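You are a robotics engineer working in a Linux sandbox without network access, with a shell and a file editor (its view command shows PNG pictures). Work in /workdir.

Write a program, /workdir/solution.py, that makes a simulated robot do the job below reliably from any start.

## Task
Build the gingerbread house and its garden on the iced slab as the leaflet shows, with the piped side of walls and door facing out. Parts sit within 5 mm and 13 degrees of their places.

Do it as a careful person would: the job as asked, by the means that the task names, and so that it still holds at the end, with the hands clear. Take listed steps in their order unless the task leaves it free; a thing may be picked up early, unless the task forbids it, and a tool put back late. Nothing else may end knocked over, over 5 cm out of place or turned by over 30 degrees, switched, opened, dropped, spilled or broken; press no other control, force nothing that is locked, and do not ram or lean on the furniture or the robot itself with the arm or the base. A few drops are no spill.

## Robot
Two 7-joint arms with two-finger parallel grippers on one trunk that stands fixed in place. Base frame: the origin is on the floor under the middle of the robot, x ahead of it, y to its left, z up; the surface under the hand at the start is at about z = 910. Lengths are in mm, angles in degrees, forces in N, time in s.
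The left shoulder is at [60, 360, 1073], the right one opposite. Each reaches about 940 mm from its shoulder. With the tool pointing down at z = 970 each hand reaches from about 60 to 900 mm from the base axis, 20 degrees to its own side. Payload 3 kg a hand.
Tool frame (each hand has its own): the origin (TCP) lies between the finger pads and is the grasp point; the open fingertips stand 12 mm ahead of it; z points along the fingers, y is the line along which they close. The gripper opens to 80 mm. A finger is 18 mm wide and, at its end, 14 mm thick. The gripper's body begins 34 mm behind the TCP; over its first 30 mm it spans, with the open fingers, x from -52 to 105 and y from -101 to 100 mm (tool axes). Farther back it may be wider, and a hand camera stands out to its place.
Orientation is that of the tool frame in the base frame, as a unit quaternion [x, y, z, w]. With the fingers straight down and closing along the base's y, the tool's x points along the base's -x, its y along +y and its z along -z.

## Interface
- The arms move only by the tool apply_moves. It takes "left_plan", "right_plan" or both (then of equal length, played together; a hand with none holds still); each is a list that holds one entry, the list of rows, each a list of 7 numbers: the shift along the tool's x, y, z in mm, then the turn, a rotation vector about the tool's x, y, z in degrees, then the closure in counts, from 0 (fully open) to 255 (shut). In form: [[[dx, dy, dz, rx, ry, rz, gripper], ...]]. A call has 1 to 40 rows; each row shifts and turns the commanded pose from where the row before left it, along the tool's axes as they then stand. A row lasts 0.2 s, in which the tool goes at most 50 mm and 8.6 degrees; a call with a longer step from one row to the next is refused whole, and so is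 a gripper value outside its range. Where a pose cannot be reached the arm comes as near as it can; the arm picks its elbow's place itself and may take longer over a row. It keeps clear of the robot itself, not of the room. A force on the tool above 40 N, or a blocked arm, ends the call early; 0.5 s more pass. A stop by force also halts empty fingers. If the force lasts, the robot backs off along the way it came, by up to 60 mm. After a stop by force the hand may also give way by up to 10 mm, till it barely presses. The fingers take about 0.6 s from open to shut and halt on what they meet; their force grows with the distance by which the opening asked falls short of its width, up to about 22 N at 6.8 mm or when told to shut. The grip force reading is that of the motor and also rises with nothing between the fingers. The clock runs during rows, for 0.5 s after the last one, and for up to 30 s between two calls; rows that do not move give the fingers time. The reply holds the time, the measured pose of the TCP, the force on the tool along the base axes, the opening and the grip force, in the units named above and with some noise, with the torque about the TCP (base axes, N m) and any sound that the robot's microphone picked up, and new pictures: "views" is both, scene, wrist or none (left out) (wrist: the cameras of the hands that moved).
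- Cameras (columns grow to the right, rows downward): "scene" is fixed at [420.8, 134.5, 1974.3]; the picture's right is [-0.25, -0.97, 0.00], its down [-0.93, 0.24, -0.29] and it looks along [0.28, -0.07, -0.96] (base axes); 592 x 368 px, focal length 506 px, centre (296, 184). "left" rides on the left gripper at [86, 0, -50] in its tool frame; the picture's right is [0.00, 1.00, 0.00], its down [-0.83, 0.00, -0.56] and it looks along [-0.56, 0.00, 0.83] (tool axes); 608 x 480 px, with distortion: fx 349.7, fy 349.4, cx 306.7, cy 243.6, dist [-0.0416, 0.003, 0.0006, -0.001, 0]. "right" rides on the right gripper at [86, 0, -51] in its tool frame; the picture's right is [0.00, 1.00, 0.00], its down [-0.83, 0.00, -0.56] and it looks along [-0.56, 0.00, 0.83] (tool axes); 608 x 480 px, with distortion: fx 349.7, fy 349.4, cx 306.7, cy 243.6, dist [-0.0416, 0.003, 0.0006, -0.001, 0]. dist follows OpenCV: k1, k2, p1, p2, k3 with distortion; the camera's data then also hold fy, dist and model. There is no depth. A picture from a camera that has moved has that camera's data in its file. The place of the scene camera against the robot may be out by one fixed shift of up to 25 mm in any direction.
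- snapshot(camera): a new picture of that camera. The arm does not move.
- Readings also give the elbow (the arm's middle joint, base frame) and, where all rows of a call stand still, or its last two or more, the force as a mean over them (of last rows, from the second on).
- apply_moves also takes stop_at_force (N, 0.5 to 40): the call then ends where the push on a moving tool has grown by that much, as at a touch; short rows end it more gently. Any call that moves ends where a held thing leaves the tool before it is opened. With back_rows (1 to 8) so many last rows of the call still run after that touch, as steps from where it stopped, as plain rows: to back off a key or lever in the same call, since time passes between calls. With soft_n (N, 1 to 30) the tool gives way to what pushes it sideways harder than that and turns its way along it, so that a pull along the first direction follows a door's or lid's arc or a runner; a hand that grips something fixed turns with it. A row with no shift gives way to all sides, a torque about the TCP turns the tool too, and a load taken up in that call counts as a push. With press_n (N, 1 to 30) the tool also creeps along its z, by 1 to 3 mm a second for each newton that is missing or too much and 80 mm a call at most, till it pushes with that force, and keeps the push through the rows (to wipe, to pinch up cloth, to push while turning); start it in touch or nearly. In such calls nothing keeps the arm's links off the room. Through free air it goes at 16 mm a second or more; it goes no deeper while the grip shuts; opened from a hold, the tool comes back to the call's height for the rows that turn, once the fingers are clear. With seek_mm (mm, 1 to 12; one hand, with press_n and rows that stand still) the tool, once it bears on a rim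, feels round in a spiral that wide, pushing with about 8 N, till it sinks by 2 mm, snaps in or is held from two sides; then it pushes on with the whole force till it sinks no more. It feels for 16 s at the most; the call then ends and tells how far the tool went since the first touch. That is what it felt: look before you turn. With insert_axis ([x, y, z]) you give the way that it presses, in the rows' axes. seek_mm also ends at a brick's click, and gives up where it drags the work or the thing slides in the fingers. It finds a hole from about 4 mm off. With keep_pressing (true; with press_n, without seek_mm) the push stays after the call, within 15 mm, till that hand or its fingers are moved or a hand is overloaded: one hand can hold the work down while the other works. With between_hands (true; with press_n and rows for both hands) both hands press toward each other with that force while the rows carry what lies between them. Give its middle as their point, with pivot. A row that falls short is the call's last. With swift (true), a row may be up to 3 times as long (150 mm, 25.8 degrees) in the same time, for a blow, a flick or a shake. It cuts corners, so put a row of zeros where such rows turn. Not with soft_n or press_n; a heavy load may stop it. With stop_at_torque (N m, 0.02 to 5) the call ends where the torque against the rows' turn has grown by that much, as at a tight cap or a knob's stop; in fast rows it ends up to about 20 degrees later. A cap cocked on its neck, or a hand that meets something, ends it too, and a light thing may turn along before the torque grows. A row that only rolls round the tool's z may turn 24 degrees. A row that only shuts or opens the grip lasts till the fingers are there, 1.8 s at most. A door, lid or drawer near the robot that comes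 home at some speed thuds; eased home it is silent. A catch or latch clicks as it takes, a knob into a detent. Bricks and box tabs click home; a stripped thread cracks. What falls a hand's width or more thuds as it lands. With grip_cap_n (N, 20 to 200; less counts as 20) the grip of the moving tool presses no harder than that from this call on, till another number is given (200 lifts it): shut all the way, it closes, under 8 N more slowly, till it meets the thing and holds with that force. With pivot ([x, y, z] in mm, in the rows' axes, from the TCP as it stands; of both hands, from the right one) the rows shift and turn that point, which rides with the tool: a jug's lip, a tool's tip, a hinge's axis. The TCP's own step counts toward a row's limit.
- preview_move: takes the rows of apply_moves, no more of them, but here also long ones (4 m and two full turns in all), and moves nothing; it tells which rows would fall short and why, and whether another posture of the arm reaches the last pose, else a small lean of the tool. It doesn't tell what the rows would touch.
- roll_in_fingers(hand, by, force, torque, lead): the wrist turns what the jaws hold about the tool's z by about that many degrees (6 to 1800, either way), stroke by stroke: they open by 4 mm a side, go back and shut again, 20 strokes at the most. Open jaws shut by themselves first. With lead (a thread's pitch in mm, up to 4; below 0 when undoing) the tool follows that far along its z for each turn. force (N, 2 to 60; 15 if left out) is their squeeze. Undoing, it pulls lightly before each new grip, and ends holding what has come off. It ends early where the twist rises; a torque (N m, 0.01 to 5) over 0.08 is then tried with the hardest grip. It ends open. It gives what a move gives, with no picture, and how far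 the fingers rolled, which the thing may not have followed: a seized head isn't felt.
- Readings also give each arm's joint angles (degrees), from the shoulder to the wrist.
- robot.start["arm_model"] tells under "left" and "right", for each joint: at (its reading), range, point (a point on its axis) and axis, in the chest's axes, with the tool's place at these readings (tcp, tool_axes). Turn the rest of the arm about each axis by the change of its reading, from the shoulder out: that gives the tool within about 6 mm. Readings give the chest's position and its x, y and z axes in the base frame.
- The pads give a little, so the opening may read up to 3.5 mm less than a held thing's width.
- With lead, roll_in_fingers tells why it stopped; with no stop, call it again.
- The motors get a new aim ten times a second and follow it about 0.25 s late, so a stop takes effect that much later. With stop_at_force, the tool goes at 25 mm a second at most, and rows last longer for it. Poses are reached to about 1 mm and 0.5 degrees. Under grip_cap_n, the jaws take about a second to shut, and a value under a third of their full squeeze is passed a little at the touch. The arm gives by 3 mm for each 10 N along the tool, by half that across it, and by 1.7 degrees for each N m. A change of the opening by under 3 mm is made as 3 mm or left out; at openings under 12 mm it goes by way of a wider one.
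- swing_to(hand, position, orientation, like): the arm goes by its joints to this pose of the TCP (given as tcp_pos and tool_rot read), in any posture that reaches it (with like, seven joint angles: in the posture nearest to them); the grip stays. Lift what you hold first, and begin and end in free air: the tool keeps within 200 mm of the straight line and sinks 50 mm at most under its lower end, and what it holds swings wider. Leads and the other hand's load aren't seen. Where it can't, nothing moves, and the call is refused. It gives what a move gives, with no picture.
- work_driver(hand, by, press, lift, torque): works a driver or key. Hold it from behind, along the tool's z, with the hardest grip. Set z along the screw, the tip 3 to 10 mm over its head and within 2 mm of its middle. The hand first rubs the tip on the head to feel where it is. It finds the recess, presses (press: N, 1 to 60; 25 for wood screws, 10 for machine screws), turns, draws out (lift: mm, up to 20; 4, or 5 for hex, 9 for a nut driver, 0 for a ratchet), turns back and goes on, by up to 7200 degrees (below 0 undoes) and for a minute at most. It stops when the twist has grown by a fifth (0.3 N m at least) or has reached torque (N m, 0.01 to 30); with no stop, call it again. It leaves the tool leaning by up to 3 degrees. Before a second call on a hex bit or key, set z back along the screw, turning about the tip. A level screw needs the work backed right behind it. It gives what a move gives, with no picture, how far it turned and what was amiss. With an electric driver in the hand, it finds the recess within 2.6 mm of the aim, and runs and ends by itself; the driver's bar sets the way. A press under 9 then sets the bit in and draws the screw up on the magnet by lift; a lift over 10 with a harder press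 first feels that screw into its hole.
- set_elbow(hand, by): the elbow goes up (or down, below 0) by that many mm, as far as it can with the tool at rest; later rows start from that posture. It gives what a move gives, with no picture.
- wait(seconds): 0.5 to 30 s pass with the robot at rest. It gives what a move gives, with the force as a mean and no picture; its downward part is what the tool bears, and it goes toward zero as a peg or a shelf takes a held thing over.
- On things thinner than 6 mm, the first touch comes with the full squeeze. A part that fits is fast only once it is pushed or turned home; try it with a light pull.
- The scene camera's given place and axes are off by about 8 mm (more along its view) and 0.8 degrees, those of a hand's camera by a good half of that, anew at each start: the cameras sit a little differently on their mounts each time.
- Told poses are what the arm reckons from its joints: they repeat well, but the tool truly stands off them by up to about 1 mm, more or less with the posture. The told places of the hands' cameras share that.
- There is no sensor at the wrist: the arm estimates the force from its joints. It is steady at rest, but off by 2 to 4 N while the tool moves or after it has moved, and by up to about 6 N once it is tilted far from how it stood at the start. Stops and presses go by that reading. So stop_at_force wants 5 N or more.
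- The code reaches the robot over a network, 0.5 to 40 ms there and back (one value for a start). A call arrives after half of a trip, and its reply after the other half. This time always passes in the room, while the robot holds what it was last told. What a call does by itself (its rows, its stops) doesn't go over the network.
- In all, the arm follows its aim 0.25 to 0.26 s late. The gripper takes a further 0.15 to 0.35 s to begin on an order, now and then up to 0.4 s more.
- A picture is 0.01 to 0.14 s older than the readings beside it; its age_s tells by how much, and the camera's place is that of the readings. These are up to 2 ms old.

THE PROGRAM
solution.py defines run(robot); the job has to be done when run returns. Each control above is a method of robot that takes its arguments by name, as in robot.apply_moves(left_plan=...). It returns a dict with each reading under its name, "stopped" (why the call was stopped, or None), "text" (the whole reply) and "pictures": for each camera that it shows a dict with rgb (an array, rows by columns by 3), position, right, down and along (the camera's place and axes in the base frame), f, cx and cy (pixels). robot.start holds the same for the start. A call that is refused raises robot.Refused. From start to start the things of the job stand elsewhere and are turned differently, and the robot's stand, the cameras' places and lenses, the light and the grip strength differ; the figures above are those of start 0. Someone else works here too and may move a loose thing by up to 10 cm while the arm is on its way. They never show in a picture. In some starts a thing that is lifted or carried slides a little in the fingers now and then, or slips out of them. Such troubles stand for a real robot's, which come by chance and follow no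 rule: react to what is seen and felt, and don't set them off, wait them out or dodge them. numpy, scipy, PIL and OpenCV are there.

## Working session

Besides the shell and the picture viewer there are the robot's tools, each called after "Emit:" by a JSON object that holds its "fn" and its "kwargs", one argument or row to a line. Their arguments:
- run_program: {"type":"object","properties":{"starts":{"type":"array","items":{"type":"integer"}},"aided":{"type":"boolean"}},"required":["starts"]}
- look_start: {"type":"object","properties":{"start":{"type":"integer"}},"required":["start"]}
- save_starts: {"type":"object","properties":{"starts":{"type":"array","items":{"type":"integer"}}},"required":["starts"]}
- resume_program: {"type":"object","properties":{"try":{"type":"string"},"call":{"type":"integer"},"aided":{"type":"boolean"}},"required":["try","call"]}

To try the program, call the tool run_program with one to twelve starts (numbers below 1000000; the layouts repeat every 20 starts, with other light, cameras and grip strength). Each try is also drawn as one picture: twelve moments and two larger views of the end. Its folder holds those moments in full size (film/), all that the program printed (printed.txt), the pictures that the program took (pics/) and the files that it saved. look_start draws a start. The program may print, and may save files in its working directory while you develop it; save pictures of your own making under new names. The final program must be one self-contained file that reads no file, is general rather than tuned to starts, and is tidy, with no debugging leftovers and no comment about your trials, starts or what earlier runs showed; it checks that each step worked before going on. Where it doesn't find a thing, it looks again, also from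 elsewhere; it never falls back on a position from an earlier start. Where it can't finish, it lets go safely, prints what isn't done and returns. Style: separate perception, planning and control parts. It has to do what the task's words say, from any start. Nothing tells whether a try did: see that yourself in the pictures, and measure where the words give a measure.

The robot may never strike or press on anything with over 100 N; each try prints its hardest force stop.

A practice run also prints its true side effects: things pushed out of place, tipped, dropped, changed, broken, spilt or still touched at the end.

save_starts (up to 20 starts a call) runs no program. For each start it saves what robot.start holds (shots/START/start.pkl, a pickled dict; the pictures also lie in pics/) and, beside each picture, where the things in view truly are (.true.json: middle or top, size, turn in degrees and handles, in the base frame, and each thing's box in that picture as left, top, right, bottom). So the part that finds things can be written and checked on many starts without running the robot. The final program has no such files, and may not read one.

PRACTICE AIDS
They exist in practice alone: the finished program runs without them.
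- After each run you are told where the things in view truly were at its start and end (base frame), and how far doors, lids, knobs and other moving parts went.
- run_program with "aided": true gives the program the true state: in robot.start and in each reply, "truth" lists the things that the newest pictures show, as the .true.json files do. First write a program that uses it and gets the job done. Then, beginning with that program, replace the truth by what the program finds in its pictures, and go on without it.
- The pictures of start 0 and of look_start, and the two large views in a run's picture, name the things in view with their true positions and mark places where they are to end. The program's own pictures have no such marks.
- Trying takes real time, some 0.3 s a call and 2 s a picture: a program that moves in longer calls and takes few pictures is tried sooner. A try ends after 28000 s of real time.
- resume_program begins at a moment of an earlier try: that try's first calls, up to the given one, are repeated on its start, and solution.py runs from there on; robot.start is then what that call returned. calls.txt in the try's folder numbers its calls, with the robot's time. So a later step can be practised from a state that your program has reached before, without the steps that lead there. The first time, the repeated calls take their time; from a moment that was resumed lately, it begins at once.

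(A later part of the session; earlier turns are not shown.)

```bash
cd /workdir && cat src/f_finding.py; cat w/dbg.py w/sub.py
```

```text
# --------------------------------------------------------------------------------------------
# Perception with the arms: finding things and measuring where they are
# --------------------------------------------------------------------------------------------

LIKELY, SURE = 0.6, 0.75


def yaws(limit, step, around=0.0):
    return [turn(z=around + angle) for angle in np.arange(-limit, limit + 0.1, step)]


def resting_height(shape, orientation):
    """How high the middle of a shape lies above the surface that it rests on."""
    return -apply(orientation, shape.corners - shape.middle)[:, 2].min()


def different_looking(turns, kind, tolerance):
    """Those of the orientations in which a sort of part does not look as in an earlier one."""
    kept = np.zeros((0, 4, 4))
    for orientation in turns:
        if (np.abs(orientation @ kind.symmetries - kept[:, None])[..., :3].max((2, 3)) > tolerance).all():
            kept = np.concatenate([kept, [orientation]])
    return kept


@functools.cache
def lying_turns(kind):
    """For each way that a part can lie, its orientations at all headings."""
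    step = 7.5 if kind.shape.radius > 50 else 15 if kind.shape.radius > 20 else 30
    return [(rest, different_looking(spins(round(360 / step)) @ rest, kind, 0.05)) for rest in kind.rests]


def confusions(kind):
    """The moves after which a sort of part looks much the same: turned over, or one band farther along."""
    if kind in (STICKS, WAFERS):
        return [shift(z=-11), shift(z=11)]
    flips = different_looking([turn(), turn(x=180), turn(y=180), turn(z=180)], kind, 0.05)[1:]
    return [about(kind.shape.middle, flip) for flip in flips]


@functools.cache
def pinched(kind, grip):
    """The shape of a sort of part in a grip, which presses it together by about three per cent."""
    line, middle = grip.pose[:3, 1], grip.pose[:3, 3]
    return Shape([(colour, corners - 0.028 * np.outer((corners - middle) @ line, line))
                  for colour, corners in kind.shape.pieces], kind.shape.bevel)


def distinct(candidates):
    """Of scored poses, best first, those that do not lie where a better one does."""
    kept = []
    for score, pose in candidates:
        if all(np.linalg.norm((pose - other)[:2, 3]) > 70 for _, other in kept):
            kept.append((score, pose))
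    return kept


def misfit(part, pose):
    """How far a part is from a pose, in mm and degrees, allowing for its symmetries."""
    errors = inverse(pose) @ part.pose @ part.kind.symmetries
    angles = np.degrees(Rotation.from_matrix(errors[:, :3, :3]).magnitude())
    error, middle = errors[angles.argmin()], part.shape.middle
    angle = angle_between(error[:3, 2], UP) if part.kind.round else angles.min()
    return np.linalg.norm(apply(error, middle) - middle), angle


def seated(part, slab):
    distance, angle = misfit(part, slab.pose @ part.seat)
    return distance < 3.5 and angle < 9


class Finder:
    """Keeps the world's poses up to date from the hand cameras."""

    TILES = box((480, 700, 920), range(-550, 551, 220), (0,))

    def __init__(self, rig):
        self.rig, self.world = rig, rig.world

    def survey(self):
        """Calibrates both cameras on the slab and finds the trays and all loose parts."""
        rig, world = self.rig, self.world
        first = [rig.shot(arm, rig.robot.start["pictures"][arm.side]) for arm in rig.arms]
        self.find_slab(first)
        world.backdrop.pose = world.slab.pose
        shots = self.calibrate(rig.left, first[0]) + self.calibrate(rig.right, first[1])
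        fit([Unknown(world.slab, [3, 3, 0, 0, 0, 1], world.slab.pose)], shots, [world.slab], (2.5, 2), calibrate=True)
        rack_shots = self.find_tray(world.rack, rig.left, apply(world.slab.pose, (-60, 330, 0)))
        self.tell_gables_apart(rack_shots)
        shots += first + rack_shots + self.find_tray(world.board, rig.right, apply(world.slab.pose, (-60, -300, 0)))
        for part in world.parts:
            found = [] if part.known else self.candidates(part, shots, self.TILES, 115)
            if found and found[0][0] > 0.7:
                part.pose = found[0][1]
        rig.lowest = TABLE + 50

    def find_slab(self, shots):
        """Finds the slab's pattern of slots in the given pictures, or else in new ones."""
        slab, height = self.world.slab, TABLE + SLAB_HEIGHT / 2
        guess = slab.middle if slab.known else np.array([700.0, 0.0, height])
        others = [thing for thing in self.world.scene(slab) if thing.carrier is not slab]
        lookouts = itertools.product(((0, 0, 0), (0, 200, 0), (0, -200, 0), (-150, 0, 0)), self.rig.idle_arms())
        for step, arm in [(None, None), *lookouts]:
            if arm:
                shots = [self.rig.look_at(arm, guess + step, 380, 0, 65)]
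            centre = np.r_[guess[:2], height]
            slab.pose = sweep(SLAB, "dark", Clues(shots, others), centre, yaws(40, 2), 240, cell=2.5)[0][1]
            if fit([Unknown(slab, [20, 20, 0, 0, 0, 5], slab.pose)], shots, self.world.scene(), (10, 6, 4, 3)) > 0.4:
                return
        raise Setback("the slab is not to be seen")

    def follow(self, tray, shots):
        """Updates a tray's pose from pictures that should show it, or else finds it anew. Returns how far it has moved."""
        before = tray.pose
        if fit([Unknown(tray, [3, 3, 0, 0, 0, 1.5], before)], shots, self.world.scene(), (6, 3, 2)) < 0.6:
            tray.pose = before
            if tray is self.world.slab:
                self.find_slab(shots)
            else:
                self.refind(tray, self.rig.nearer_arm(tray.middle))
        return stride(before, tray.pose)

    def calibrate(self, arm, first):
        """Learns how a camera sits on its hand from views all round the slab, and its white from the icing."""
        slab = self.world.slab
        for _ in range(3):
            middle = apply(slab.pose, (-42, 0, 0))
            shots = [self.rig.look_at(arm, middle, 290, *side) for side in ((-90, 62), (0, 38), (0, 80), (90, 62))]
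            unknown = Unknown(slab, [10, 10, 0, 0, 0, 3], slab.pose)
            fit([unknown], [first, *shots], [slab], (12, 8, 4, 2.5, 2), calibrate=True)
            if all(match.matched >= 0.6 * match.expected for match in unknown.matches):
                break
            first, arm.camera.mount.value = shots[-1], np.zeros(6)
            self.find_slab([first])
        else:
            raise Setback(f"the {arm.side} camera's pictures of the slab do not agree")
        icing = apply(slab.pose, box(range(-160, 80, 10), range(-125, 130, 10), (0,)))
        white = np.median(np.vstack([sample(shot.rgb, pixels[None, shot.shows(pixels)])[0]
                                     for shot in shots for pixels in [shot.project(icing)]]), 0)
        arm.camera.gains = np.float32(white.mean() / white)
        return shots

    def find_tray(self, tray, arm, guess):
        """Finds the rack or the board with the parts that it holds. Returns the pictures."""
        world = self.world
        parts = world.load(tray) if tray.known else [p for p in world.parts if p.tray is tray and p.home is not None]
        places = [part.local if tray.known else part.home for part in parts]
        pieces = [(colour, apply(place, corners)) for part, place in zip(parts, places) for colour, corners in part.shape.pieces]
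        laden = Thing(tray.name, Shape(tray.shape.pieces + pieces), ("wood", "brown", "green"))
        others = [thing for thing in world.scene(tray) if thing.carrier is not tray]
        centre, shots = np.r_[guess[:2], TABLE + resting_height(tray.shape, turn())], []
        for azimuth in (0, -50, 50, 0):
            shots.append(self.rig.look_at(arm, centre, 330, azimuth, 70))
            laden.pose = sweep(tray.shape, "wood", Clues(shots[-1:], others), centre, yaws(36, 3), 180, cell=3, rim=15)[0][1]
            centre = apply(laden.pose, tray.shape.middle)
            shots.append(self.rig.look_at(arm, centre, 300, azimuth + 40 * np.sign(arm.shoulder[1]), 55))
            if fit([Unknown(laden, [10, 10, 0, 0, 0, 4])], shots[-2:], others, (14, 8, 4, 3)) > 0.4:
                tray.pose = laden.pose
                for part, place in zip(parts, places):
                    part.carrier, part.local = tray, place
                return shots
        raise Setback(f"the {tray.name} is not to be seen")

    def refind(self, tray, arm):
        """Updates the pose of the slab, the rack or the board."""
        if tray is self.world.slab:
            self.follow(tray, [self.rig.look_at(arm, tray.middle, 300, 0, 65)])
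        else:
            self.find_tray(tray, arm, tray.middle)

    def tell_gables_apart(self, shots):
        plain, starred = self.world.parts[:2]
        piping = [np.mean([sample(shot.cue("piping"), shot.project(apply(gable.pose, STAR))[None]) for shot in shots[-2:]])
                  for gable in (plain, starred)]
        if piping[0] > piping[1] + 0.15:
            plain.local, starred.local = starred.local, plain.local

    def candidates(self, part, shots, centres, radius):
        """Scored poses of a part, lying in any way near the centres, best first."""
        clues, found = Clues(shots, self.world.scene(part)), []
        for centre, (rest, turns) in itertools.product(centres, lying_turns(part.kind)):
            middle = np.r_[centre[:2], TABLE + resting_height(part.shape, rest) + 10]
            found += sweep(part.shape, part.colours[0], clues, middle, turns, radius, (-10, -4, 2, 8))[:3]
        return sorted(found, key=lambda result: -result[0])

    def tumbled(self, part, shots, centre):
        """The likeliest poses of a part near a centre, where it may lean on something in any way."""
        clues, colour, found = Clues(shots, self.world.scene(part)), part.colours[0], []
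        turns = different_looking(ANY_TURNS, part.kind, 0.15)
        for _, pose in sweep(part.shape, colour, clues, centre, turns, 45, range(-20, 41, 10), cell=2.5)[:15]:
            nearby = [turn(*step) @ pose for step in box(*[(-8, 0, 8)] * 3)]
            found.append(sweep(part.shape, colour, clues, apply(pose, part.shape.middle), nearby, 9, range(-8, 9, 4))[0])
        return [pose for _, pose in sorted(found, key=lambda result: -result[0])[:8]]

    def tried(self, part, shots, guess):
        part.pose = guess
        unknown = Unknown(part, [6, 6, 4, 4, 4, 8])
        fit([unknown], shots, self.world.scene(), (10, 6, 3, 2))
        return unknown

    def recognise(self, part, shots, guesses):
        """Fits guessed poses, and those that look much like the best. Returns the support of the one it takes."""
        best = max((self.tried(part, shots, guess) for guess in guesses), key=lambda unknown: unknown.merit)
        for _ in range(3):
            rival = max((self.tried(part, shots, best.pose @ move) for move in confusions(part.kind)),
                        key=lambda unknown: unknown.merit)
            if rival.merit < best.merit + 5:
                break
            best = rival
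        part.pose = best.pose
        return best.support

    def inspect(self, part):
        """Looks closely at the place where a part is thought to be. Returns the pictures, if it is there."""
        thought, point, arm = part.pose, part.middle, self.rig.nearer_arm(part.middle)
        shots = [self.rig.look_at(arm, point, 190, *side) for side in ((-40, 55), (40, 55))]
        support = self.recognise(part, shots, [thought]) if part.carrier else 0
        if support > SURE or (support > LIKELY and stride(thought, part.pose) < 12):
            return shots
        shots.append(self.rig.look_at(arm, point, 190, 0, 85))
        lying = self.candidates(part, shots, [point], 50)
        leaning = thought @ spins(8) @ turn(y=12) @ inverse(spins(8))
        support = self.recognise(part, shots, [thought, *leaning, *[pose for _, pose in lying[:7]]])
        if support <= SURE and lying[0][0] > 0.5:
            guesses = self.tumbled(part, shots, apply(lying[0][1], part.shape.middle))
            support = self.recognise(part, shots, [part.pose, *guesses])
        if support > LIKELY and part.middle[2] > TABLE:
            if np.linalg.norm(part.middle - point) > 15:
                part.put_on(None)
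            return shots
        part.pose = thought
        return None

    def locate(self, part):
        """Finds out exactly where a part is, searching if need be. Returns the pictures that show it."""
        carrier = part.carrier
        shots = part.known and self.inspect(part)
        if not shots and carrier:
            self.refind(carrier, self.rig.nearer_arm(carrier.middle))
            shots = self.inspect(part)
        return shots or self.search(part)

    def search(self, part):
        """Looks over the table for a part, beginning where it was last."""
        start = (part if part.known else part.tray).middle
        spots = [np.r_[start[:2], TABLE + 15], *sorted(box((560, 800), (-420, -140, 140, 420), (TABLE + 15,)),
                                                     key=lambda spot: np.linalg.norm(spot - start))]
        for spot in spots:
            part.forget()
            arm = self.rig.nearer_arm(spot)
            shots = [self.rig.look_at(arm, spot, 320, *side) for side in ((-45, 60), (0, 80), (45, 60))]
            for score, pose in distinct(self.candidates(part, shots, spot + box((-90, 90), (-90, 90), (0,)), 95))[:2]:
                part.pose = pose
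                found = score > 0.5 and np.linalg.norm(part.middle - arm.shoulder) < 920 and self.inspect(part)
                if found:
                    return found
        part.forget()
        raise Setback("it is nowhere to be seen")

    def confirm(self, part, shots, shot):
        """Refines a part's pose with one more picture, which must still show it there."""
        unknown = Unknown(part, [3, 3, 3, 3, 3, 5])
        fit([unknown], [*shots, shot], self.world.scene(), (5, 3, 2))
        latest = [match for match in unknown.matches if match.shot is shot]
        if sum(match.matched for match in latest) < 0.4 * sum(match.expected for match in latest):
            raise Setback("it is no longer where it was")

    def measure(self, part, grip, holder, watcher, doubt):
        """Measures a held part against the slab, with the holder's camera and the other one.

        The pads leave it free only to slide and turn between them, by about doubt mm and degrees;
        a larger slide is believed only if it explains much more. Returns whether the part was seen.
        """
        shots, slab, scene = [self.rig.shot(watcher), self.rig.shot(holder)], self.world.slab, self.world.scene()
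        before = twist(untwist(part.local @ grip.pose) * [1, 0, 1, 0, 1, 0]) @ inverse(grip.pose)
        slides = [twist([x, 0, z, 0, angle, 0]) @ before for x, z, angle in box((0, -8, 8), (0, 8), (0, -15, 15))]
        slab_before, part.shape, best = slab.pose, pinched(part.kind, grip), None
        for guess in [before, *slides, inverse(grip.pose)]:
            part.local, slab.pose = guess, slab_before
            if best:
                doubt = 3.0
                fit([Unknown(part, [8, 0, 8, 0, 15, 0], holder.pose)], shots[:1], scene, (12, 8, 4))
            held = Unknown(part, [doubt, 0.5, doubt, 0.6, 1.5 * doubt, 0.6], holder.pose)
            ground = Unknown(slab, [1, 1, 0, 0, 0, 0.3], slab.pose)
            support = fit([held, ground], shots, scene, (8, 4, 2.5, 2))
            possible = apply(inverse(slab.pose) @ part.pose, part.shape.corners)[:, 2].min() > -SLOT_DEPTH - 3
            if not best or (possible and support > LIKELY and held.matched > 1.15 * best[0].matched + 8):
                best = held, ground
            if best[0].support > SURE or best[0].expected - best[0].matched < 15:
                break
        (held, ground), part.shape = best, part.kind.shape
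        part.local, slab.pose = before, slab_before
        if ground.refuted:
            raise Setback("the slab is no longer where it was")
        if not held.refuted:
            part.pose, slab.pose = held.pose, ground.pose
        return not held.refuted

    def in_place(self, part, shots):
        """Whether pictures agree with a part sitting in its place on the slab."""
        slab, before = self.world.slab, part.pose
        unknown = Unknown(part, [2, 2, 2, 4, 4, 4])
        part.put_on(None)
        fit([unknown, Unknown(slab, [1, 1, 0, 0, 0, 0.3], slab.pose)], shots, self.world.scene(), (6, 4, 2.5, 2))
        part.pose = before if unknown.refuted else unknown.pose
        part.put_on(slab)
        return not unknown.refuted and seated(part, slab)


# ---- debugging aids
import pickle as _pk, time as _time, traceback as _tb
np.set_printoptions(precision=2, suppress=True, linewidth=200)
_N = dict(call=0, shot=0, truth={}, part=None)
_F = open('log.txt', 'w')
def _log(*a): _F.write(' '.join([f"[{_N['call']} {_time.process_time():.0f}s]", *map(str, a)]) + '\n'); _F.flush()
_print = print
_P = []
class _Stop(Exception): pass
LIMIT, RESUME, DROPS, UNTIL, SKIP, TRIES = 9, None, {}, None, (), 4
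def print(*a):
    _log('PRINT', *a); _P.append(a[0])
    if len(_P) > LIMIT: raise _Stop()
class _Spy:
    def __init__(s, r): s.r = r; s.start = r.start; s.Refused = r.Refused; s.last = r.start
    def __getattr__(s, n):
        def f(**k):
            _N['call'] += 1
            rep = getattr(s.r, n)(**k)
            if rep.get('truth'): _N['truth'] = rep['truth']
            if n != 'snapshot':
                s.last = rep
                t = [l[:260] for l in rep.get('text', '').split('\n') if l and not l.startswith(('left_', 'right_', 'chest', 't:', 'left joints allow', 'right joints allow', 'stops so far', 'truth'))]
                if t: _log('   TEXT', t)
            return rep
        return f
_rig_init = Rig.__init__
def _ri(s, robot, world): _rig_init(s, _Spy(robot), world); _N['rig'] = s
Rig.__init__ = _ri
_shot = Rig.shot
def _sh(s, arm, picture=None):
    picture = picture or s.robot.snapshot(camera=arm.side)["pictures"][arm.side]
    shot = _shot(s, arm, picture); _N['shot'] += 1; shot.n = _N['shot']
    w = s.world
    _pk.dump(dict(jpg=cv2.imencode('.jpg', np.asarray(picture['rgb']), [cv2.IMWRITE_JPEG_QUALITY, 97, cv2.IMWRITE_JPEG_SAMPLING_FACTOR, cv2.IMWRITE_JPEG_SAMPLING_FACTOR_444])[1],
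        picture={k: v for k, v in picture.items() if k != 'rgb'}, side=arm.side, call=_N['call'], truth=_N['truth'],
        hands=[(a.gap, a.pose) for a in s.arms], mounts=[(a.camera.mount.value, a.camera.gains) for a in s.arms],
        world={t.name: (t.pose, t.carrier.name if t.carrier else None) for t in w.scene() + [w.backdrop] if t.known}), open(f's{shot.n:03d}.pkl', 'wb'))
    return shot
Rig.shot = _sh
_fit = fit
def fit(unknowns, shots, scene, *a, **k):
    r = _fit(unknowns, shots, scene, *a, **k)
    if not _N.get('quiet'): _log('  fit', [getattr(s, 'n', 0) for s in shots], *[f'{u.thing.name} ' + '+'.join(f'{sum(m.matched for m in u.matches if m.shot is s)}/{sum(m.expected for m in u.matches if m.shot is s)}' for s in shots) + f' d{u.offset.value}' for u in unknowns])
    else: _N['quiet'].append(f'{unknowns[0].matched}/{unknowns[0].expected}')
    return r
def _true(part):
    T = _N['truth']; T = T.get('things', []) if isinstance(T, dict) else T
    T = [t for t in T if 'centre' in t and part.name.split()[-1] in t['name']]
    if not T or not part.known: return ''
    t = min(T, key=lambda t: np.linalg.norm(t['centre'] - part.middle))
    return f"belief-truth {part.middle - t['centre']} size {t.get('size')}"
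def _wrap(cls, name, after=None, before=None):
    f = getattr(cls, name)
    def g(s, *a, **k):
        if before: before(s, *a, **k)
        r = f(s, *a, **k)
        if after: after(s, r, *a, **k)
        return r
    setattr(cls, name, g)
def _q(s, r, part, shots, guesses):
    q = _N.pop('quiet'); _log('  recognise', [x.n for x in shots], part.name, f'{r:.2f}', *q[1:], part.middle, 'x', part.pose[:3, 0], 'z', part.pose[:3, 2], _true(part))
_wrap(Finder, 'recognise', _q, lambda s, *a: _N.__setitem__('quiet', ['']))
_wrap(Carry, 'measure', lambda s, r, *a: _log('  measured', untwist(inverse(s.world.slab.pose @ s.goal) @ s.part.pose) if hasattr(s, 'goal') else '', 'in hand', untwist(s.part.local @ s.grip.pose), _true(s.part)))
_wrap(Finder, 'in_place', lambda s, r, part, shots: _log('  IN PLACE', part.name, r, np.array(misfit(part, s.world.slab.pose @ part.seat)), apply(part.local, part.shape.middle) - apply(part.seat, part.shape.middle), _true(part)))
_wrap(Arm, 'feel_way', lambda s, r, *a, **k: _log('  feel', s.side, f'short {r:.1f}', s.force))
_wrap(Arm, 'play', lambda s, r, poses, **k: _M.write(f"{_N['call']} {s.side} {len(poses)} {untwist(inverse(poses[-1]) @ s.pose) if poses else None} {s.pose[:3, 3]} {s.force} {s.gap} {s.rig.robot.last[s.side + '_finger_force']} {s.joints.round().astype(int)} {str(r)[:30] if r else ''}\n"))
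_M = open('moves.txt', 'w', buffering=1)
_wrap(Arm, 'press', lambda s, r, *a, **k: _log('  press', s.side, s.force, s.pose[:3, 3]))
_wrap(Arm, 'set_opening', lambda s, r, gap: gap != 80 and _log('  opening', s.side, gap, s.gap, s.rig.robot.last[s.side + '_finger_force']))
_wrap(Builder, 'plan', lambda s, t, part, target: _log('  plan', part.name, *([f'| {h.arm.side} g{h.grip.cost:.1f} c{h.cost:.1f} gap{h.gap} at{h.grip.pose[:3, 3]} z{h.tool[:3, 2]}' for h in t] if t else ['NONE'])))
_wrap(Arm, 'holds', lambda s, r, *a: (not r or s.grip_force < 5) and _log('  holds', s.side, r, a, s.gap, s.grip_force))
_wrap(Slider, 'relocate', lambda s, r, move: _log('  slid', s.tray.name, move, s.moved, heading(s.tray.pose[:3, 0])))
_persist = persist
def _things(w): return [w.slab, w.rack, w.board, w.backdrop, *w.parts]
def _save(what):
    b = _N['builder']; _N['step'] = _N.get('step', 0) + 1
    _pk.dump(dict(what=what, call=_N['call'], shot=_N['shot'], world={t.name: (t.local, t.carrier.name if t.carrier else None) for t in _things(b.world)},
        arms=[(a.camera.mount.value, a.camera.gains, a.closure) for a in b.rig.arms], moved=b.slab.moved, mishap=b.mishap,
        start={k: b.rig.robot.start[k] for k in ('arm_model', 'chest position')}), open(f"st{_N['call']:04d}.pkl", 'wb'))
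def persist(what, attempts, step, *a):
    if attempts < 6: return _persist(what, attempts, step, *a)
    if UNTIL and UNTIL in what: raise _Stop()
    if any(k in what for k in SKIP): return True
    def logged(*a): _log('=====', what); _save(what); step(*a)
    if not _persist(what, TRIES, logged, *a): print('FAILED', what); _N['builder'].mishap = False
    return True
_binit, _steps = Builder.__init__, Builder.steps
def _bi(s, robot):
    _N['builder'] = s
    if not RESUME: return _binit(s, robot)
    d = _N['resumed'] = _pk.load(open('/workdir/runs/' + RESUME, 'rb'))
    for k, v in d['start'].items(): robot.start.setdefault(k, v)
    _binit(s, robot); _N['call'], _N['shot'] = d['call'], d['shot']; names = {t.name: t for t in _things(s.world)}
    for n, (p, c) in d['world'].items(): names[n].local, names[n].carrier = p, names.get(c)
    for a, (m, g, c) in zip(s.rig.arms, d['arms']): a.camera.mount.value, a.camera.gains, a.closure = m, g, c
    s.slab.moved, s.mishap, s.rig.lowest = d['moved'], d['mishap'], TABLE + 50
def _st(s):
    steps = _steps(s)
    return steps[[x[0] for x in steps].index(_N['resumed']['what']):] if RESUME else steps
Builder.__init__, Builder.steps = _bi, _st
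_travel = Rig.travel
def _tr(s, arm, target):
    load = s.world.load(arm.hand)
    if load and load[0].name in DROPS:
        path = s.path_to(arm, target); far = np.linalg.norm((path - path[0])[:, :2, 3], axis=1)
        s.make_way(arm, path); arm.follow(path[:max(3, np.searchsorted(far, min(DROPS.pop(load[0].name), far[-1])))], 24)
        _log('  DROP at', load[0].middle); arm.set_opening(80)
        raise Setback('forced drop')
    _travel(s, arm, target)
Rig.travel = _tr
_run = run
def run(robot):
    try: _run(robot)
    except _Stop: pass
    except Exception: _log(_tb.format_exc()); _print(_tb.format_exc()[-600:])
    _print(len(_P), 'prints;', *[p for p in _P if p.startswith('FAILED')], _P[-1:])
    _log('END', _N['rig'].robot.last.get('t'))
def sub(f,a,b):
    f='/workdir/src/'+f;s=open(f).read(); assert s.count(a)==1,(f,a,s.count(a)); open(f,'w').write(s.replace(a,b))
def between(f,a,b,new):
    f='/workdir/src/'+f;s=open(f).read(); assert s.count(a)==1,(f,a,s.count(a)); i=s.index(a);j=s.index(b,i+1) if b else len(s); open(f,'w').write(s[:i]+new+s[j:])
```

```bash
cd /workdir && cat src/c_vision.py; cat w/sum.sh w/lg.sh w/drop1.py w/t50.py w/t51.py
```

```text
# --------------------------------------------------------------------------------------------
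# Perception: pictures, colours, coarse search and edge fitting
# --------------------------------------------------------------------------------------------

CAMERA_IN_TOOL = shift(86.05, 0, -51) @ turn(z=90) @ turn(x=-34.23)
LOOKALIKES = {
    "dark": ("black", "brown", "chocolate", "cocoa", "green", "hand", "red", "stripe"),
    "chocolate": ("black", "brown", "cocoa", "dark", "hand"),
    "brown": ("black", "chocolate", "cocoa", "dark", "piping", "red", "stripe"),
    "cocoa": ("black", "brown", "chocolate", "dark", "hand", "piping", "red", "stripe"),
    "piping": ("", "black", "dark", "green", "hand", "pink", "white", "wood", "yellow"),
    "white": ("", "hand", "pink", "piping"),
    "wood": ("brown", "chocolate", "cocoa", "green", "yellow"),
    "pink": ("", "red", "white"),
    "stripe": ("brown", "chocolate", "cocoa", "dark", "hand", "red"),
    "red": ("dark", "hand", "stripe"), "green": ("hand", "stripe"), "yellow": ("hand", "piping")}
CLOSE_UP = 170.0


def ramp(values, zero_at, one_at):
    return np.clip((values - zero_at) / (one_at - zero_at), 0, 1)


class Offset:
    """An unknown small correction of a pose, with its expected spread in mm and degrees."""

    def __init__(self, spread):
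        self.spread = np.maximum(spread, 1e-4)
        self.value = np.zeros(6)


class Camera:
    """What is learnt about a hand camera: how it sits on its mount, and how it shows white."""

    def __init__(self):
        self.mount = Offset([4, 4, 8, 0.5, 0.5, 0.5])
        self.gains = np.ones(3, np.float32)


class Shot:
    """One picture, together with the hands as they stood when it was taken."""

    def __init__(self, picture, camera, hands=()):
        self.rgb, self.camera, self.hands = np.asarray(picture["rgb"], np.float32), camera, list(hands)
        left, _, right = np.linalg.svd(np.array([picture["right"], picture["down"], picture["along"]], float).T)
        self.told = shift(*picture["position"])
        self.told[:3, :3] = left @ right
        self.focal = np.array([picture["f"], picture.get("fy", picture["f"])])
        self.centre = np.array([picture["cx"], picture["cy"]])
        self.distortion = np.asarray(picture.get("dist", np.zeros(5)), float)
        self.error = Offset([0.35, 0.35, 0.35, 0.03, 0.03, 0.03])
        self.cues = {}

    @property
    def pose(self):
        return self.told @ twist(self.camera.mount.value) @ twist(self.error.value)

    def project(self, points):
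        local = apply(inverse(self.pose), points)
        x, y = np.moveaxis(np.clip(local[..., :2] / np.maximum(local[..., 2:], 1), -2, 2), -1, 0)
        k1, k2, p1, p2, k3 = self.distortion
        r2 = x * x + y * y
        gain = 1 + r2 * (k1 + r2 * (k2 + r2 * k3))
        flat = np.stack([x * gain + 2 * p1 * x * y + p2 * (r2 + 2 * x * x),
                         y * gain + p1 * (r2 + 2 * y * y) + 2 * p2 * x * y], -1)
        return flat * self.focal + self.centre

    def shows(self, pixels, border=4):
        return ((pixels > border) & (pixels < np.array(self.rgb.shape[1::-1]) - 1 - border)).all(-1)

    def cue(self, colour):
        """For each pixel, from 0 to 1, how much it looks like the given colour of the kit."""
        if colour not in self.cues:
            self.cues[colour] = colour_cue(cv2.GaussianBlur(self.rgb, (0, 0), 0.6) * self.camera.gains, colour)
        return self.cues[colour]


def colour_cue(rgb, colour):
    red, green, blue = np.moveaxis(np.log(rgb + 12), -1, 0)
    warmth, yellowness = red - green, green - blue
    grey = rgb.mean(2)
    if colour in ("dark", "chocolate"):
        surround = cv2.morphologyEx(grey, cv2.MORPH_CLOSE, np.ones((61, 61) if colour == "dark" else (15, 15), np.uint8))
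        return ramp(grey / (surround + 1), 0.65, 0.35) if colour == "dark" else ramp(grey / (surround + 1), 0.8, 0.5)
    if colour in ("brown", "cocoa", "piping"):
        brown = ramp(warmth - 0.4 * yellowness, 0.18, 0.38) * ramp(warmth - yellowness, 1.0, 0.6)
        if colour == "piping":
            return 1 - np.maximum(brown, ramp(grey, 55, 30))
        return brown if colour == "brown" else np.maximum(brown, ramp(grey, 105, 62))
    if colour == "red":
        return ramp(warmth - yellowness, 0.25, 0.65)
    if colour == "stripe":
        return ramp(cv2.morphologyEx(warmth - 0.8 * np.maximum(yellowness, 0), cv2.MORPH_TOPHAT, np.ones((31, 31), np.uint8)), 0.1, 0.4)
    if colour == "green":
        return ramp(-warmth, 0.15, 0.45)
    if colour == "yellow":
        return ramp(yellowness - 1.3 * warmth, 0.45, 0.75) * ramp(-warmth, 0.4, 0.2)
    if colour == "wood":
        return ramp(yellowness - 0.3 * warmth, 0.14, 0.28)
    if colour == "pink":
        return ramp(warmth - yellowness, 0.12, 0.25) * ramp(yellowness, 0.15, 0.0)
    return ramp(np.abs(warmth) + np.abs(yellowness), 0.36, 0.16) * ramp(grey, 50, 90)


def sample(image, pixels):
    pixels = pixels.astype(np.float32)
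    return cv2.remap(image, pixels[..., 0], pixels[..., 1], cv2.INTER_LINEAR)


def cast(things, origin, points):
    """What the lines of sight through points meet first: its distance, its index and its colour."""
    rays = unit(points - origin)
    depth, owner, colour = np.full(len(rays), np.inf), np.full(len(rays), -1), np.full(len(rays), "", "U12")
    for index, thing in enumerate(things):
        pose = thing.pose
        distance, piece = thing.shape.hit(apply(inverse(pose), origin), rays @ pose[:3, :3])
        nearer = distance < depth
        depth[nearer], owner[nearer], colour[nearer] = distance[nearer], index, thing.shape.colours[piece[nearer]]
    return depth, owner, colour


def outline(thing, colour, others, eye, focal=350.0):
    """The points of a thing's edges that part one of its colours from other colours, seen from eye.

    Returns the points in the thing's frame, and for each a step out of the colour: one pixel,
    or in a close-up about half a millimetre.
    """
    local, directions, normals, colours = thing.shape.edges
    local_eye = apply(inverse(thing.pose), eye)
    keep = (np.einsum("nfk,nk->nf", normals, local_eye - local).max(1) > 0) & (colours == colour)
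    local, normals, sight = local[keep], normals[keep], local[keep] - local_eye
    distance = np.linalg.norm(sight, axis=1)
    across = unit(np.cross(sight, directions[keep])) * np.maximum(distance, CLOSE_UP)[:, None] / focal
    probes = apply(thing.pose, local + np.array([-1.2, -0.1, 0.1, 2.5, -2.5, 1.2])[:, None, None] * across)
    depth, owner, met = (a.reshape(6, -1) for a in cast([thing, *others], eye, probes.reshape(-1, 3)))
    inside = (owner == 0) & (met == colour)
    outside = ~np.isin(met, (colour, *LOOKALIKES[colour])) & ((owner == 0) | (depth > distance - 4))
    forwards = inside[0] & inside[1] & outside[2] & outside[3]
    backwards = inside[5] & inside[2] & outside[1] & outside[4]
    across = across * np.where(forwards, 1, -1)[:, None]
    rounding = unit(across) - normals.sum(1) / (1 + dot(normals[:, 0], normals[:, 1]))
    on_silhouette = np.where(forwards, owner[2], owner[1]) != 0
    local = local + thing.shape.bevel * on_silhouette[:, None] * dot(rounding, unit(across)) * unit(across)
    return local[forwards | backwards], across[forwards | backwards]


def edge_slopes(points, normals, camera, focal, frame):
    """How far edge points move in a picture as they shift along and turn about a frame's axes."""
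    seen = apply(inverse(camera), points)
    pull = normals * focal / seen[:, 2:]
    pull = np.c_[pull, -(pull * seen[:, :2]).sum(1) / seen[:, 2]] @ camera[:3, :3].T @ frame[:3, :3]
    return np.c_[pull, np.radians(np.cross(apply(inverse(frame), points), pull))]


class EdgeMatch:
    """The outline of one of a thing's colours, paired with the edges that a picture shows near it."""

    def __init__(self, thing, colour, others, shot, reach):
        self.thing, self.colour, self.shot = thing, colour, shot
        local, across = outline(thing, colour, [*others, *shot.hands], shot.pose[:3, 3], shot.focal[0])
        pixels = shot.project(apply(thing.pose, local))
        seen = shot.shows(pixels)
        self.expected = int(seen.sum())
        self.local, self.normals, self.targets = np.zeros((0, 3)), np.zeros((0, 2)), np.zeros((0, 2))
        if self.expected:
            local, pixels = local[seen], pixels[seen]
            normals = self.image_normals(local, across[seen], pixels)
            offsets, found = self.find_edges(pixels, normals, reach)
            self.local, self.normals = local[found], (normals / dot(normals, normals))[found]
            self.targets = (pixels + normals * offsets[:, None])[found]

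    def image_normals(self, local, across, pixels):
        sight = local - apply(inverse(self.thing.pose), self.shot.pose[:3, 3])
        along = self.shot.project(apply(self.thing.pose, local + np.cross(unit(sight), across))) - pixels
        outwards = self.shot.project(apply(self.thing.pose, local + across)) - pixels
        normals = unit(along[:, ::-1] * [1, -1])
        return normals * np.sign(dot(normals, outwards)) * np.maximum(CLOSE_UP / np.sqrt(dot(sight, sight)), 1)

    def find_edges(self, pixels, normals, reach):
        """Along each normal: where the colour ends, first by its cue and then by the light's mix."""
        steps = np.arange(-reach - 2, reach + 2.01, 0.5)
        cue = sample(self.shot.cue(self.colour), pixels[:, None] + steps[:, None] * normals[:, None])
        kernel = np.array([[1, 1, 1, 1, 0, -1, -1, -1, -1]], np.float32) / 4
        drop, steps = cv2.filter2D(cue, -1, kernel)[:, 4:-4], steps[4:-4]
        best = (drop * np.exp(-0.4 * (steps / reach) ** 2)).argmax(1)
        rows = np.arange(len(best))
        fine = steps[best][:, None] + np.arange(-3, 3.01, 0.25)
        light = (sample(self.shot.rgb, pixels[:, None] + fine[..., None] * normals[:, None]) / 255) ** 2
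        contrast = unit(light[:, -8:].mean(1) - light[:, :8].mean(1))
        profile = np.einsum("nsk,nk->ns", light, contrast)
        slope = cv2.GaussianBlur(profile[:, 4:] - profile[:, :-4], (7, 1), 1.5)
        peak = slope[:, 2:-2].argmax(1) + 2
        before, top, after = (slope[rows, peak + k] for k in (-1, 0, 1))
        between = np.clip(0.5 * (before - after) / np.minimum(before - 2 * top + after, -1e-6), -1, 1)
        return fine[rows, peak + 2] + 0.25 * between, drop[rows, best] > 0.35

    def residuals(self):
        return ((self.shot.project(apply(self.thing.pose, self.local)) - self.targets) * self.normals).sum(1)

    @property
    def matched(self):
        return int((np.abs(self.residuals()) < 1.2).sum())

    def slopes(self, frame):
        return edge_slopes(apply(self.thing.pose, self.local), self.normals, self.shot.pose, self.shot.focal, frame)


class Unknown:
    """A thing whose pose is to be fitted, and how it may move along and about a frame's axes."""

    def __init__(self, thing, spread, frame=None):
        self.thing, self.offset = thing, Offset(spread)
        self.frame = shift(*thing.middle) if frame is None else frame
        self.local = inverse(self.frame) @ thing.pose
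        self.expected = self.matched = 0

    @property
    def support(self):
        """The share of the expected outline that the pictures bear out."""
        return self.matched / max(self.expected, 12)

    @property
    def refuted(self):
        """Whether enough of the outline should be in view to tell that the thing is not there."""
        return self.matched < 0.5 * self.expected - 4

    @property
    def merit(self):
        return 2 * self.matched - self.expected

    @property
    def pose(self):
        return self.frame @ twist(self.offset.value) @ self.local


def fit(unknowns, shots, scene, reaches=(6, 4, 2.5, 2), calibrate=False):
    """Moves things, and within their own accuracy the cameras, till outlines and pictures agree."""
    offsets = [unknown.offset for unknown in unknowns] + [shot.error for shot in shots]
    offsets += list({shot.camera.mount for shot in shots}) if calibrate else []
    column = {offset: slice(6 * k, 6 * k + 6) for k, offset in enumerate(offsets)}
    stiffness = np.concatenate([offset.spread for offset in offsets]) ** -2.0
    for reach in reaches:
        matches = [(unknown, EdgeMatch(unknown.thing, colour, [t for t in scene if t is not unknown.thing], shot, reach))
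                   for unknown in unknowns for colour in unknown.thing.colours for shot in shots]
        for tolerance in (reach / 2, reach / 3, reach / 4, reach / 4):
            normal = np.diag(stiffness)
            gradient = stiffness * np.concatenate([offset.value for offset in offsets])
            for unknown, match in matches:
                residuals = match.residuals()
                slopes = np.zeros((len(residuals), len(stiffness)))
                slopes[:, column[unknown.offset]] = match.slopes(unknown.frame @ shift(*unknown.offset.value[:3]))
                for offset in (match.shot.error, match.shot.camera.mount):
                    if offset in column:
                        slopes[:, column[offset]] = -match.slopes(match.shot.pose)
                weights = 1 / (tolerance ** 2 + residuals ** 2) / (1 + (residuals / (3 * tolerance)) ** 2)
                normal += slopes.T @ (slopes * weights[:, None])
                gradient += slopes.T @ (residuals * weights)
            step = np.linalg.solve(normal, -gradient)
            for offset in offsets:
                offset.value = offset.value + step[column[offset]]
            for unknown in unknowns:
                unknown.thing.pose = unknown.pose
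    for unknown in unknowns:
        unknown.matches = [match for owner, match in matches if owner is unknown]
        unknown.expected = sum(match.expected for match in unknown.matches)
        unknown.matched = sum(match.matched for match in unknown.matches)
    return unknowns[0].support


def fill(canvas, pixels, value):
    cv2.fillConvexPoly(canvas, cv2.convexHull(np.int32(np.round(pixels * 8))), value, shift=3)


class Clues:
    """Where pictures show each colour, apart from the things that are known."""

    def __init__(self, shots, scene):
        self.shots, self.scene, self.maps = shots, scene, {}

    def evidence(self, shot, colour):
        """From 0 to 1; zero where a hand is in the way or a known thing explains the colour."""
        if (shot, colour) not in self.maps:
            silent, back = np.zeros(shot.rgb.shape[:2], np.uint8), inverse(shot.pose)
            for thing in [*self.scene, *shot.hands]:
                for piece_colour, corners in thing.shape.pieces:
                    if piece_colour in (colour, "hand", *LOOKALIKES[colour]):
                        points = apply(thing.pose, corners)
                        if apply(back, points)[:, 2].min() > 15:
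                            fill(silent, shot.project(points), 1)
            self.maps[shot, colour] = shot.cue(colour) * (cv2.dilate(silent, np.ones((7, 7), np.uint8)) == 0)
        return self.maps[shot, colour]


class Floor:
    """A picture's evidence for a colour, laid out on a level plane round a centre."""

    def __init__(self, clues, shot, colour, centre, half_size, cell):
        self.colour, self.centre, self.cell, self.eye = colour, centre, cell, shot.pose[:3, 3]
        self.half = int(half_size / cell)
        steps = np.arange(-self.half, self.half + 1) * cell
        self.evidence = sample(clues.evidence(shot, colour), shot.project(centre + np.dstack(np.meshgrid(steps, steps, [0]))))

    def cells(self, points):
        """Where points fall on the plane as the camera sees them, in cells from its centre."""
        sight = points - self.eye
        on_plane = self.eye + sight * (self.centre[2] - self.eye[2]) / np.minimum(sight[..., 2:], -1)
        return (on_plane - self.centre)[..., :2] / self.cell

    def agreement(self, shape, pose, rim):
        """How well the patches that a shape shows of this colour fit, for each cell of its middle."""
        middle = self.cells(apply(pose, shape.middle))
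        cells, grow = self.cells(apply(pose, shape.corners)) - middle, max(1, round(rim / self.cell))
        half = min(int(np.abs(cells).max()) + grow + 1, self.half)
        inside, whole = np.zeros((2, 2 * half + 1, 2 * half + 1), np.uint8)
        fill(whole, cells + half, 1)
        rows, columns = np.nonzero(whole)
        ground = self.centre + np.c_[columns - half + middle[0], rows - half + middle[1], 0 * rows] * self.cell
        depth, _, colours = cast([Thing("trial", shape, pose=pose)], self.eye, ground)
        inside[rows, columns], whole[rows, columns] = colours == self.colour, np.isfinite(depth)
        around = cv2.dilate(inside, np.ones((2 * grow + 1,) * 2, np.uint8)) - inside
        if inside.sum() < 0.65 * whole.sum():
            around *= whole
        template = np.float32(inside / max(inside.sum(), 1) - around / max(around.sum(), 1))
        return cv2.filter2D(self.evidence, -1, template, borderType=cv2.BORDER_CONSTANT)


def sweep(shape, colour, clues, centre, turns, radius, lifts=(0,), cell=1.5, rim=4):
    """Tries a shape at each given orientation, with its middle anywhere near centre.

    Returns (score, pose) for the best place at each orientation, best first. Each picture
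    adds up to 1 to the score.
    """
    half_size = radius + 1.5 * shape.radius + 2 * max(np.abs(lifts))
    floors = [Floor(clues, shot, colour, centre, half_size, cell) for shot in clues.shots
              if shot.shows(shot.project(centre), -350 * radius / np.linalg.norm(shot.pose[:3, 3] - centre))]
    steps = np.arange(-radius, radius + cell / 2, cell)
    middles = centre + np.stack(np.meshgrid(steps, steps, lifts), -1).reshape(len(steps), -1, 3)
    lookups = [floor.cells(middles) + floor.half for floor in floors]
    results = []
    for orientation in turns:
        pose = placed_at(centre, orientation) @ shift(*-shape.middle)
        scores = np.zeros(middles.shape[:2])
        for floor, lookup in zip(floors, lookups):
            scores += sample(floor.agreement(shape, pose, rim), lookup)
        best = np.unravel_index(scores.argmax(), scores.shape)
        results.append((float(scores[best]), shift(*middles[best] - centre) @ pose))
    return sorted(results, key=lambda result: -result[0])


#!/bin/bash
# sum.sh run : steps with trouble
grep -E "PRINT|IN PLACE.*False|END|DROP|slid|heard|Trace|Error" /workdir/runs/$1/log.txt | sed 's/ size .*//; s/  */ /g' | cut -c1-${W:-200}
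#!/bin/bash
# lg.sh run from to [grep -v pattern]
sed -n "/=====.*$2/,/=====.*$3/p" /workdir/runs/$1/log.txt | sed 's/ size .*//; s/  */ /g; s/-0\. /0 /g; s/ 0\. / 0 /g' | grep -Ev "${4:-XXXX}" | cut -c1-${W:-180}
RESUME='017_start107/st0181.pkl'
LIMIT=14
DROPS={'left side wall':250,'chimney':120,'door':200}
UNTIL='right roof'
"t50.py RUN name from to : a part's true place on the slab in each saved shot"
from ds import *
r=Run(sys.argv[1]);last=None
for n in range(int(sys.argv[3]),int(sys.argv[4])+1):
    if n not in r.d: break
    d=r.raw(n);T=d['truth'];T=T.get('things',[]) if isinstance(T,dict) else T
    P=d['world']['slab'][0]
    v=[np.round(apply(inverse(P),t['centre']),0) for t in T if sys.argv[2] in t['name'] and 'centre' in t]
    if v and (last is None or len(v)!=len(last) or np.abs(np.array(v)-last).max()>1.5): print(n,d['call'],d['side'],*v);last=np.array(v)
    elif v: seen=n
from ds import *
for run,call in (('028_start144',866),('028_start155',807),('028_start143',793),('028_start140',860),('028_start149',786),('028_start144',1050)):
    f=min(glob.glob(f'/workdir/runs/{run}/st*.pkl'),key=lambda f:abs(int(f[-8:-4])-call))
    w=state_world(run,int(f[-8:-4]))
    for name,lean in (('door',turn(y=-14)),('door',turn(y=7)),('chimney',turn(x=-14)),('chimney',turn(y=14)),('left stick',turn(y=14)),('right fence',turn(y=14))):
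        p=[q for q in w.parts if q.name==name][0]
        if p.carrier is not w.slab: continue
        old=p.local;p.local=shift(z=.8)@p.seat@lean
        src,tg=source_of(w,p),seat_of(w,p);t=time.time()
        print(run,f[-8:-4],name,show(plan_transfer(ARMS,p.kind.grips,src,tg,24) or plan_transfer(ARMS,p.kind.grips+spare_grips(p),src,tg)),f'{time.time()-t:.1f}')
        p.local=old
```

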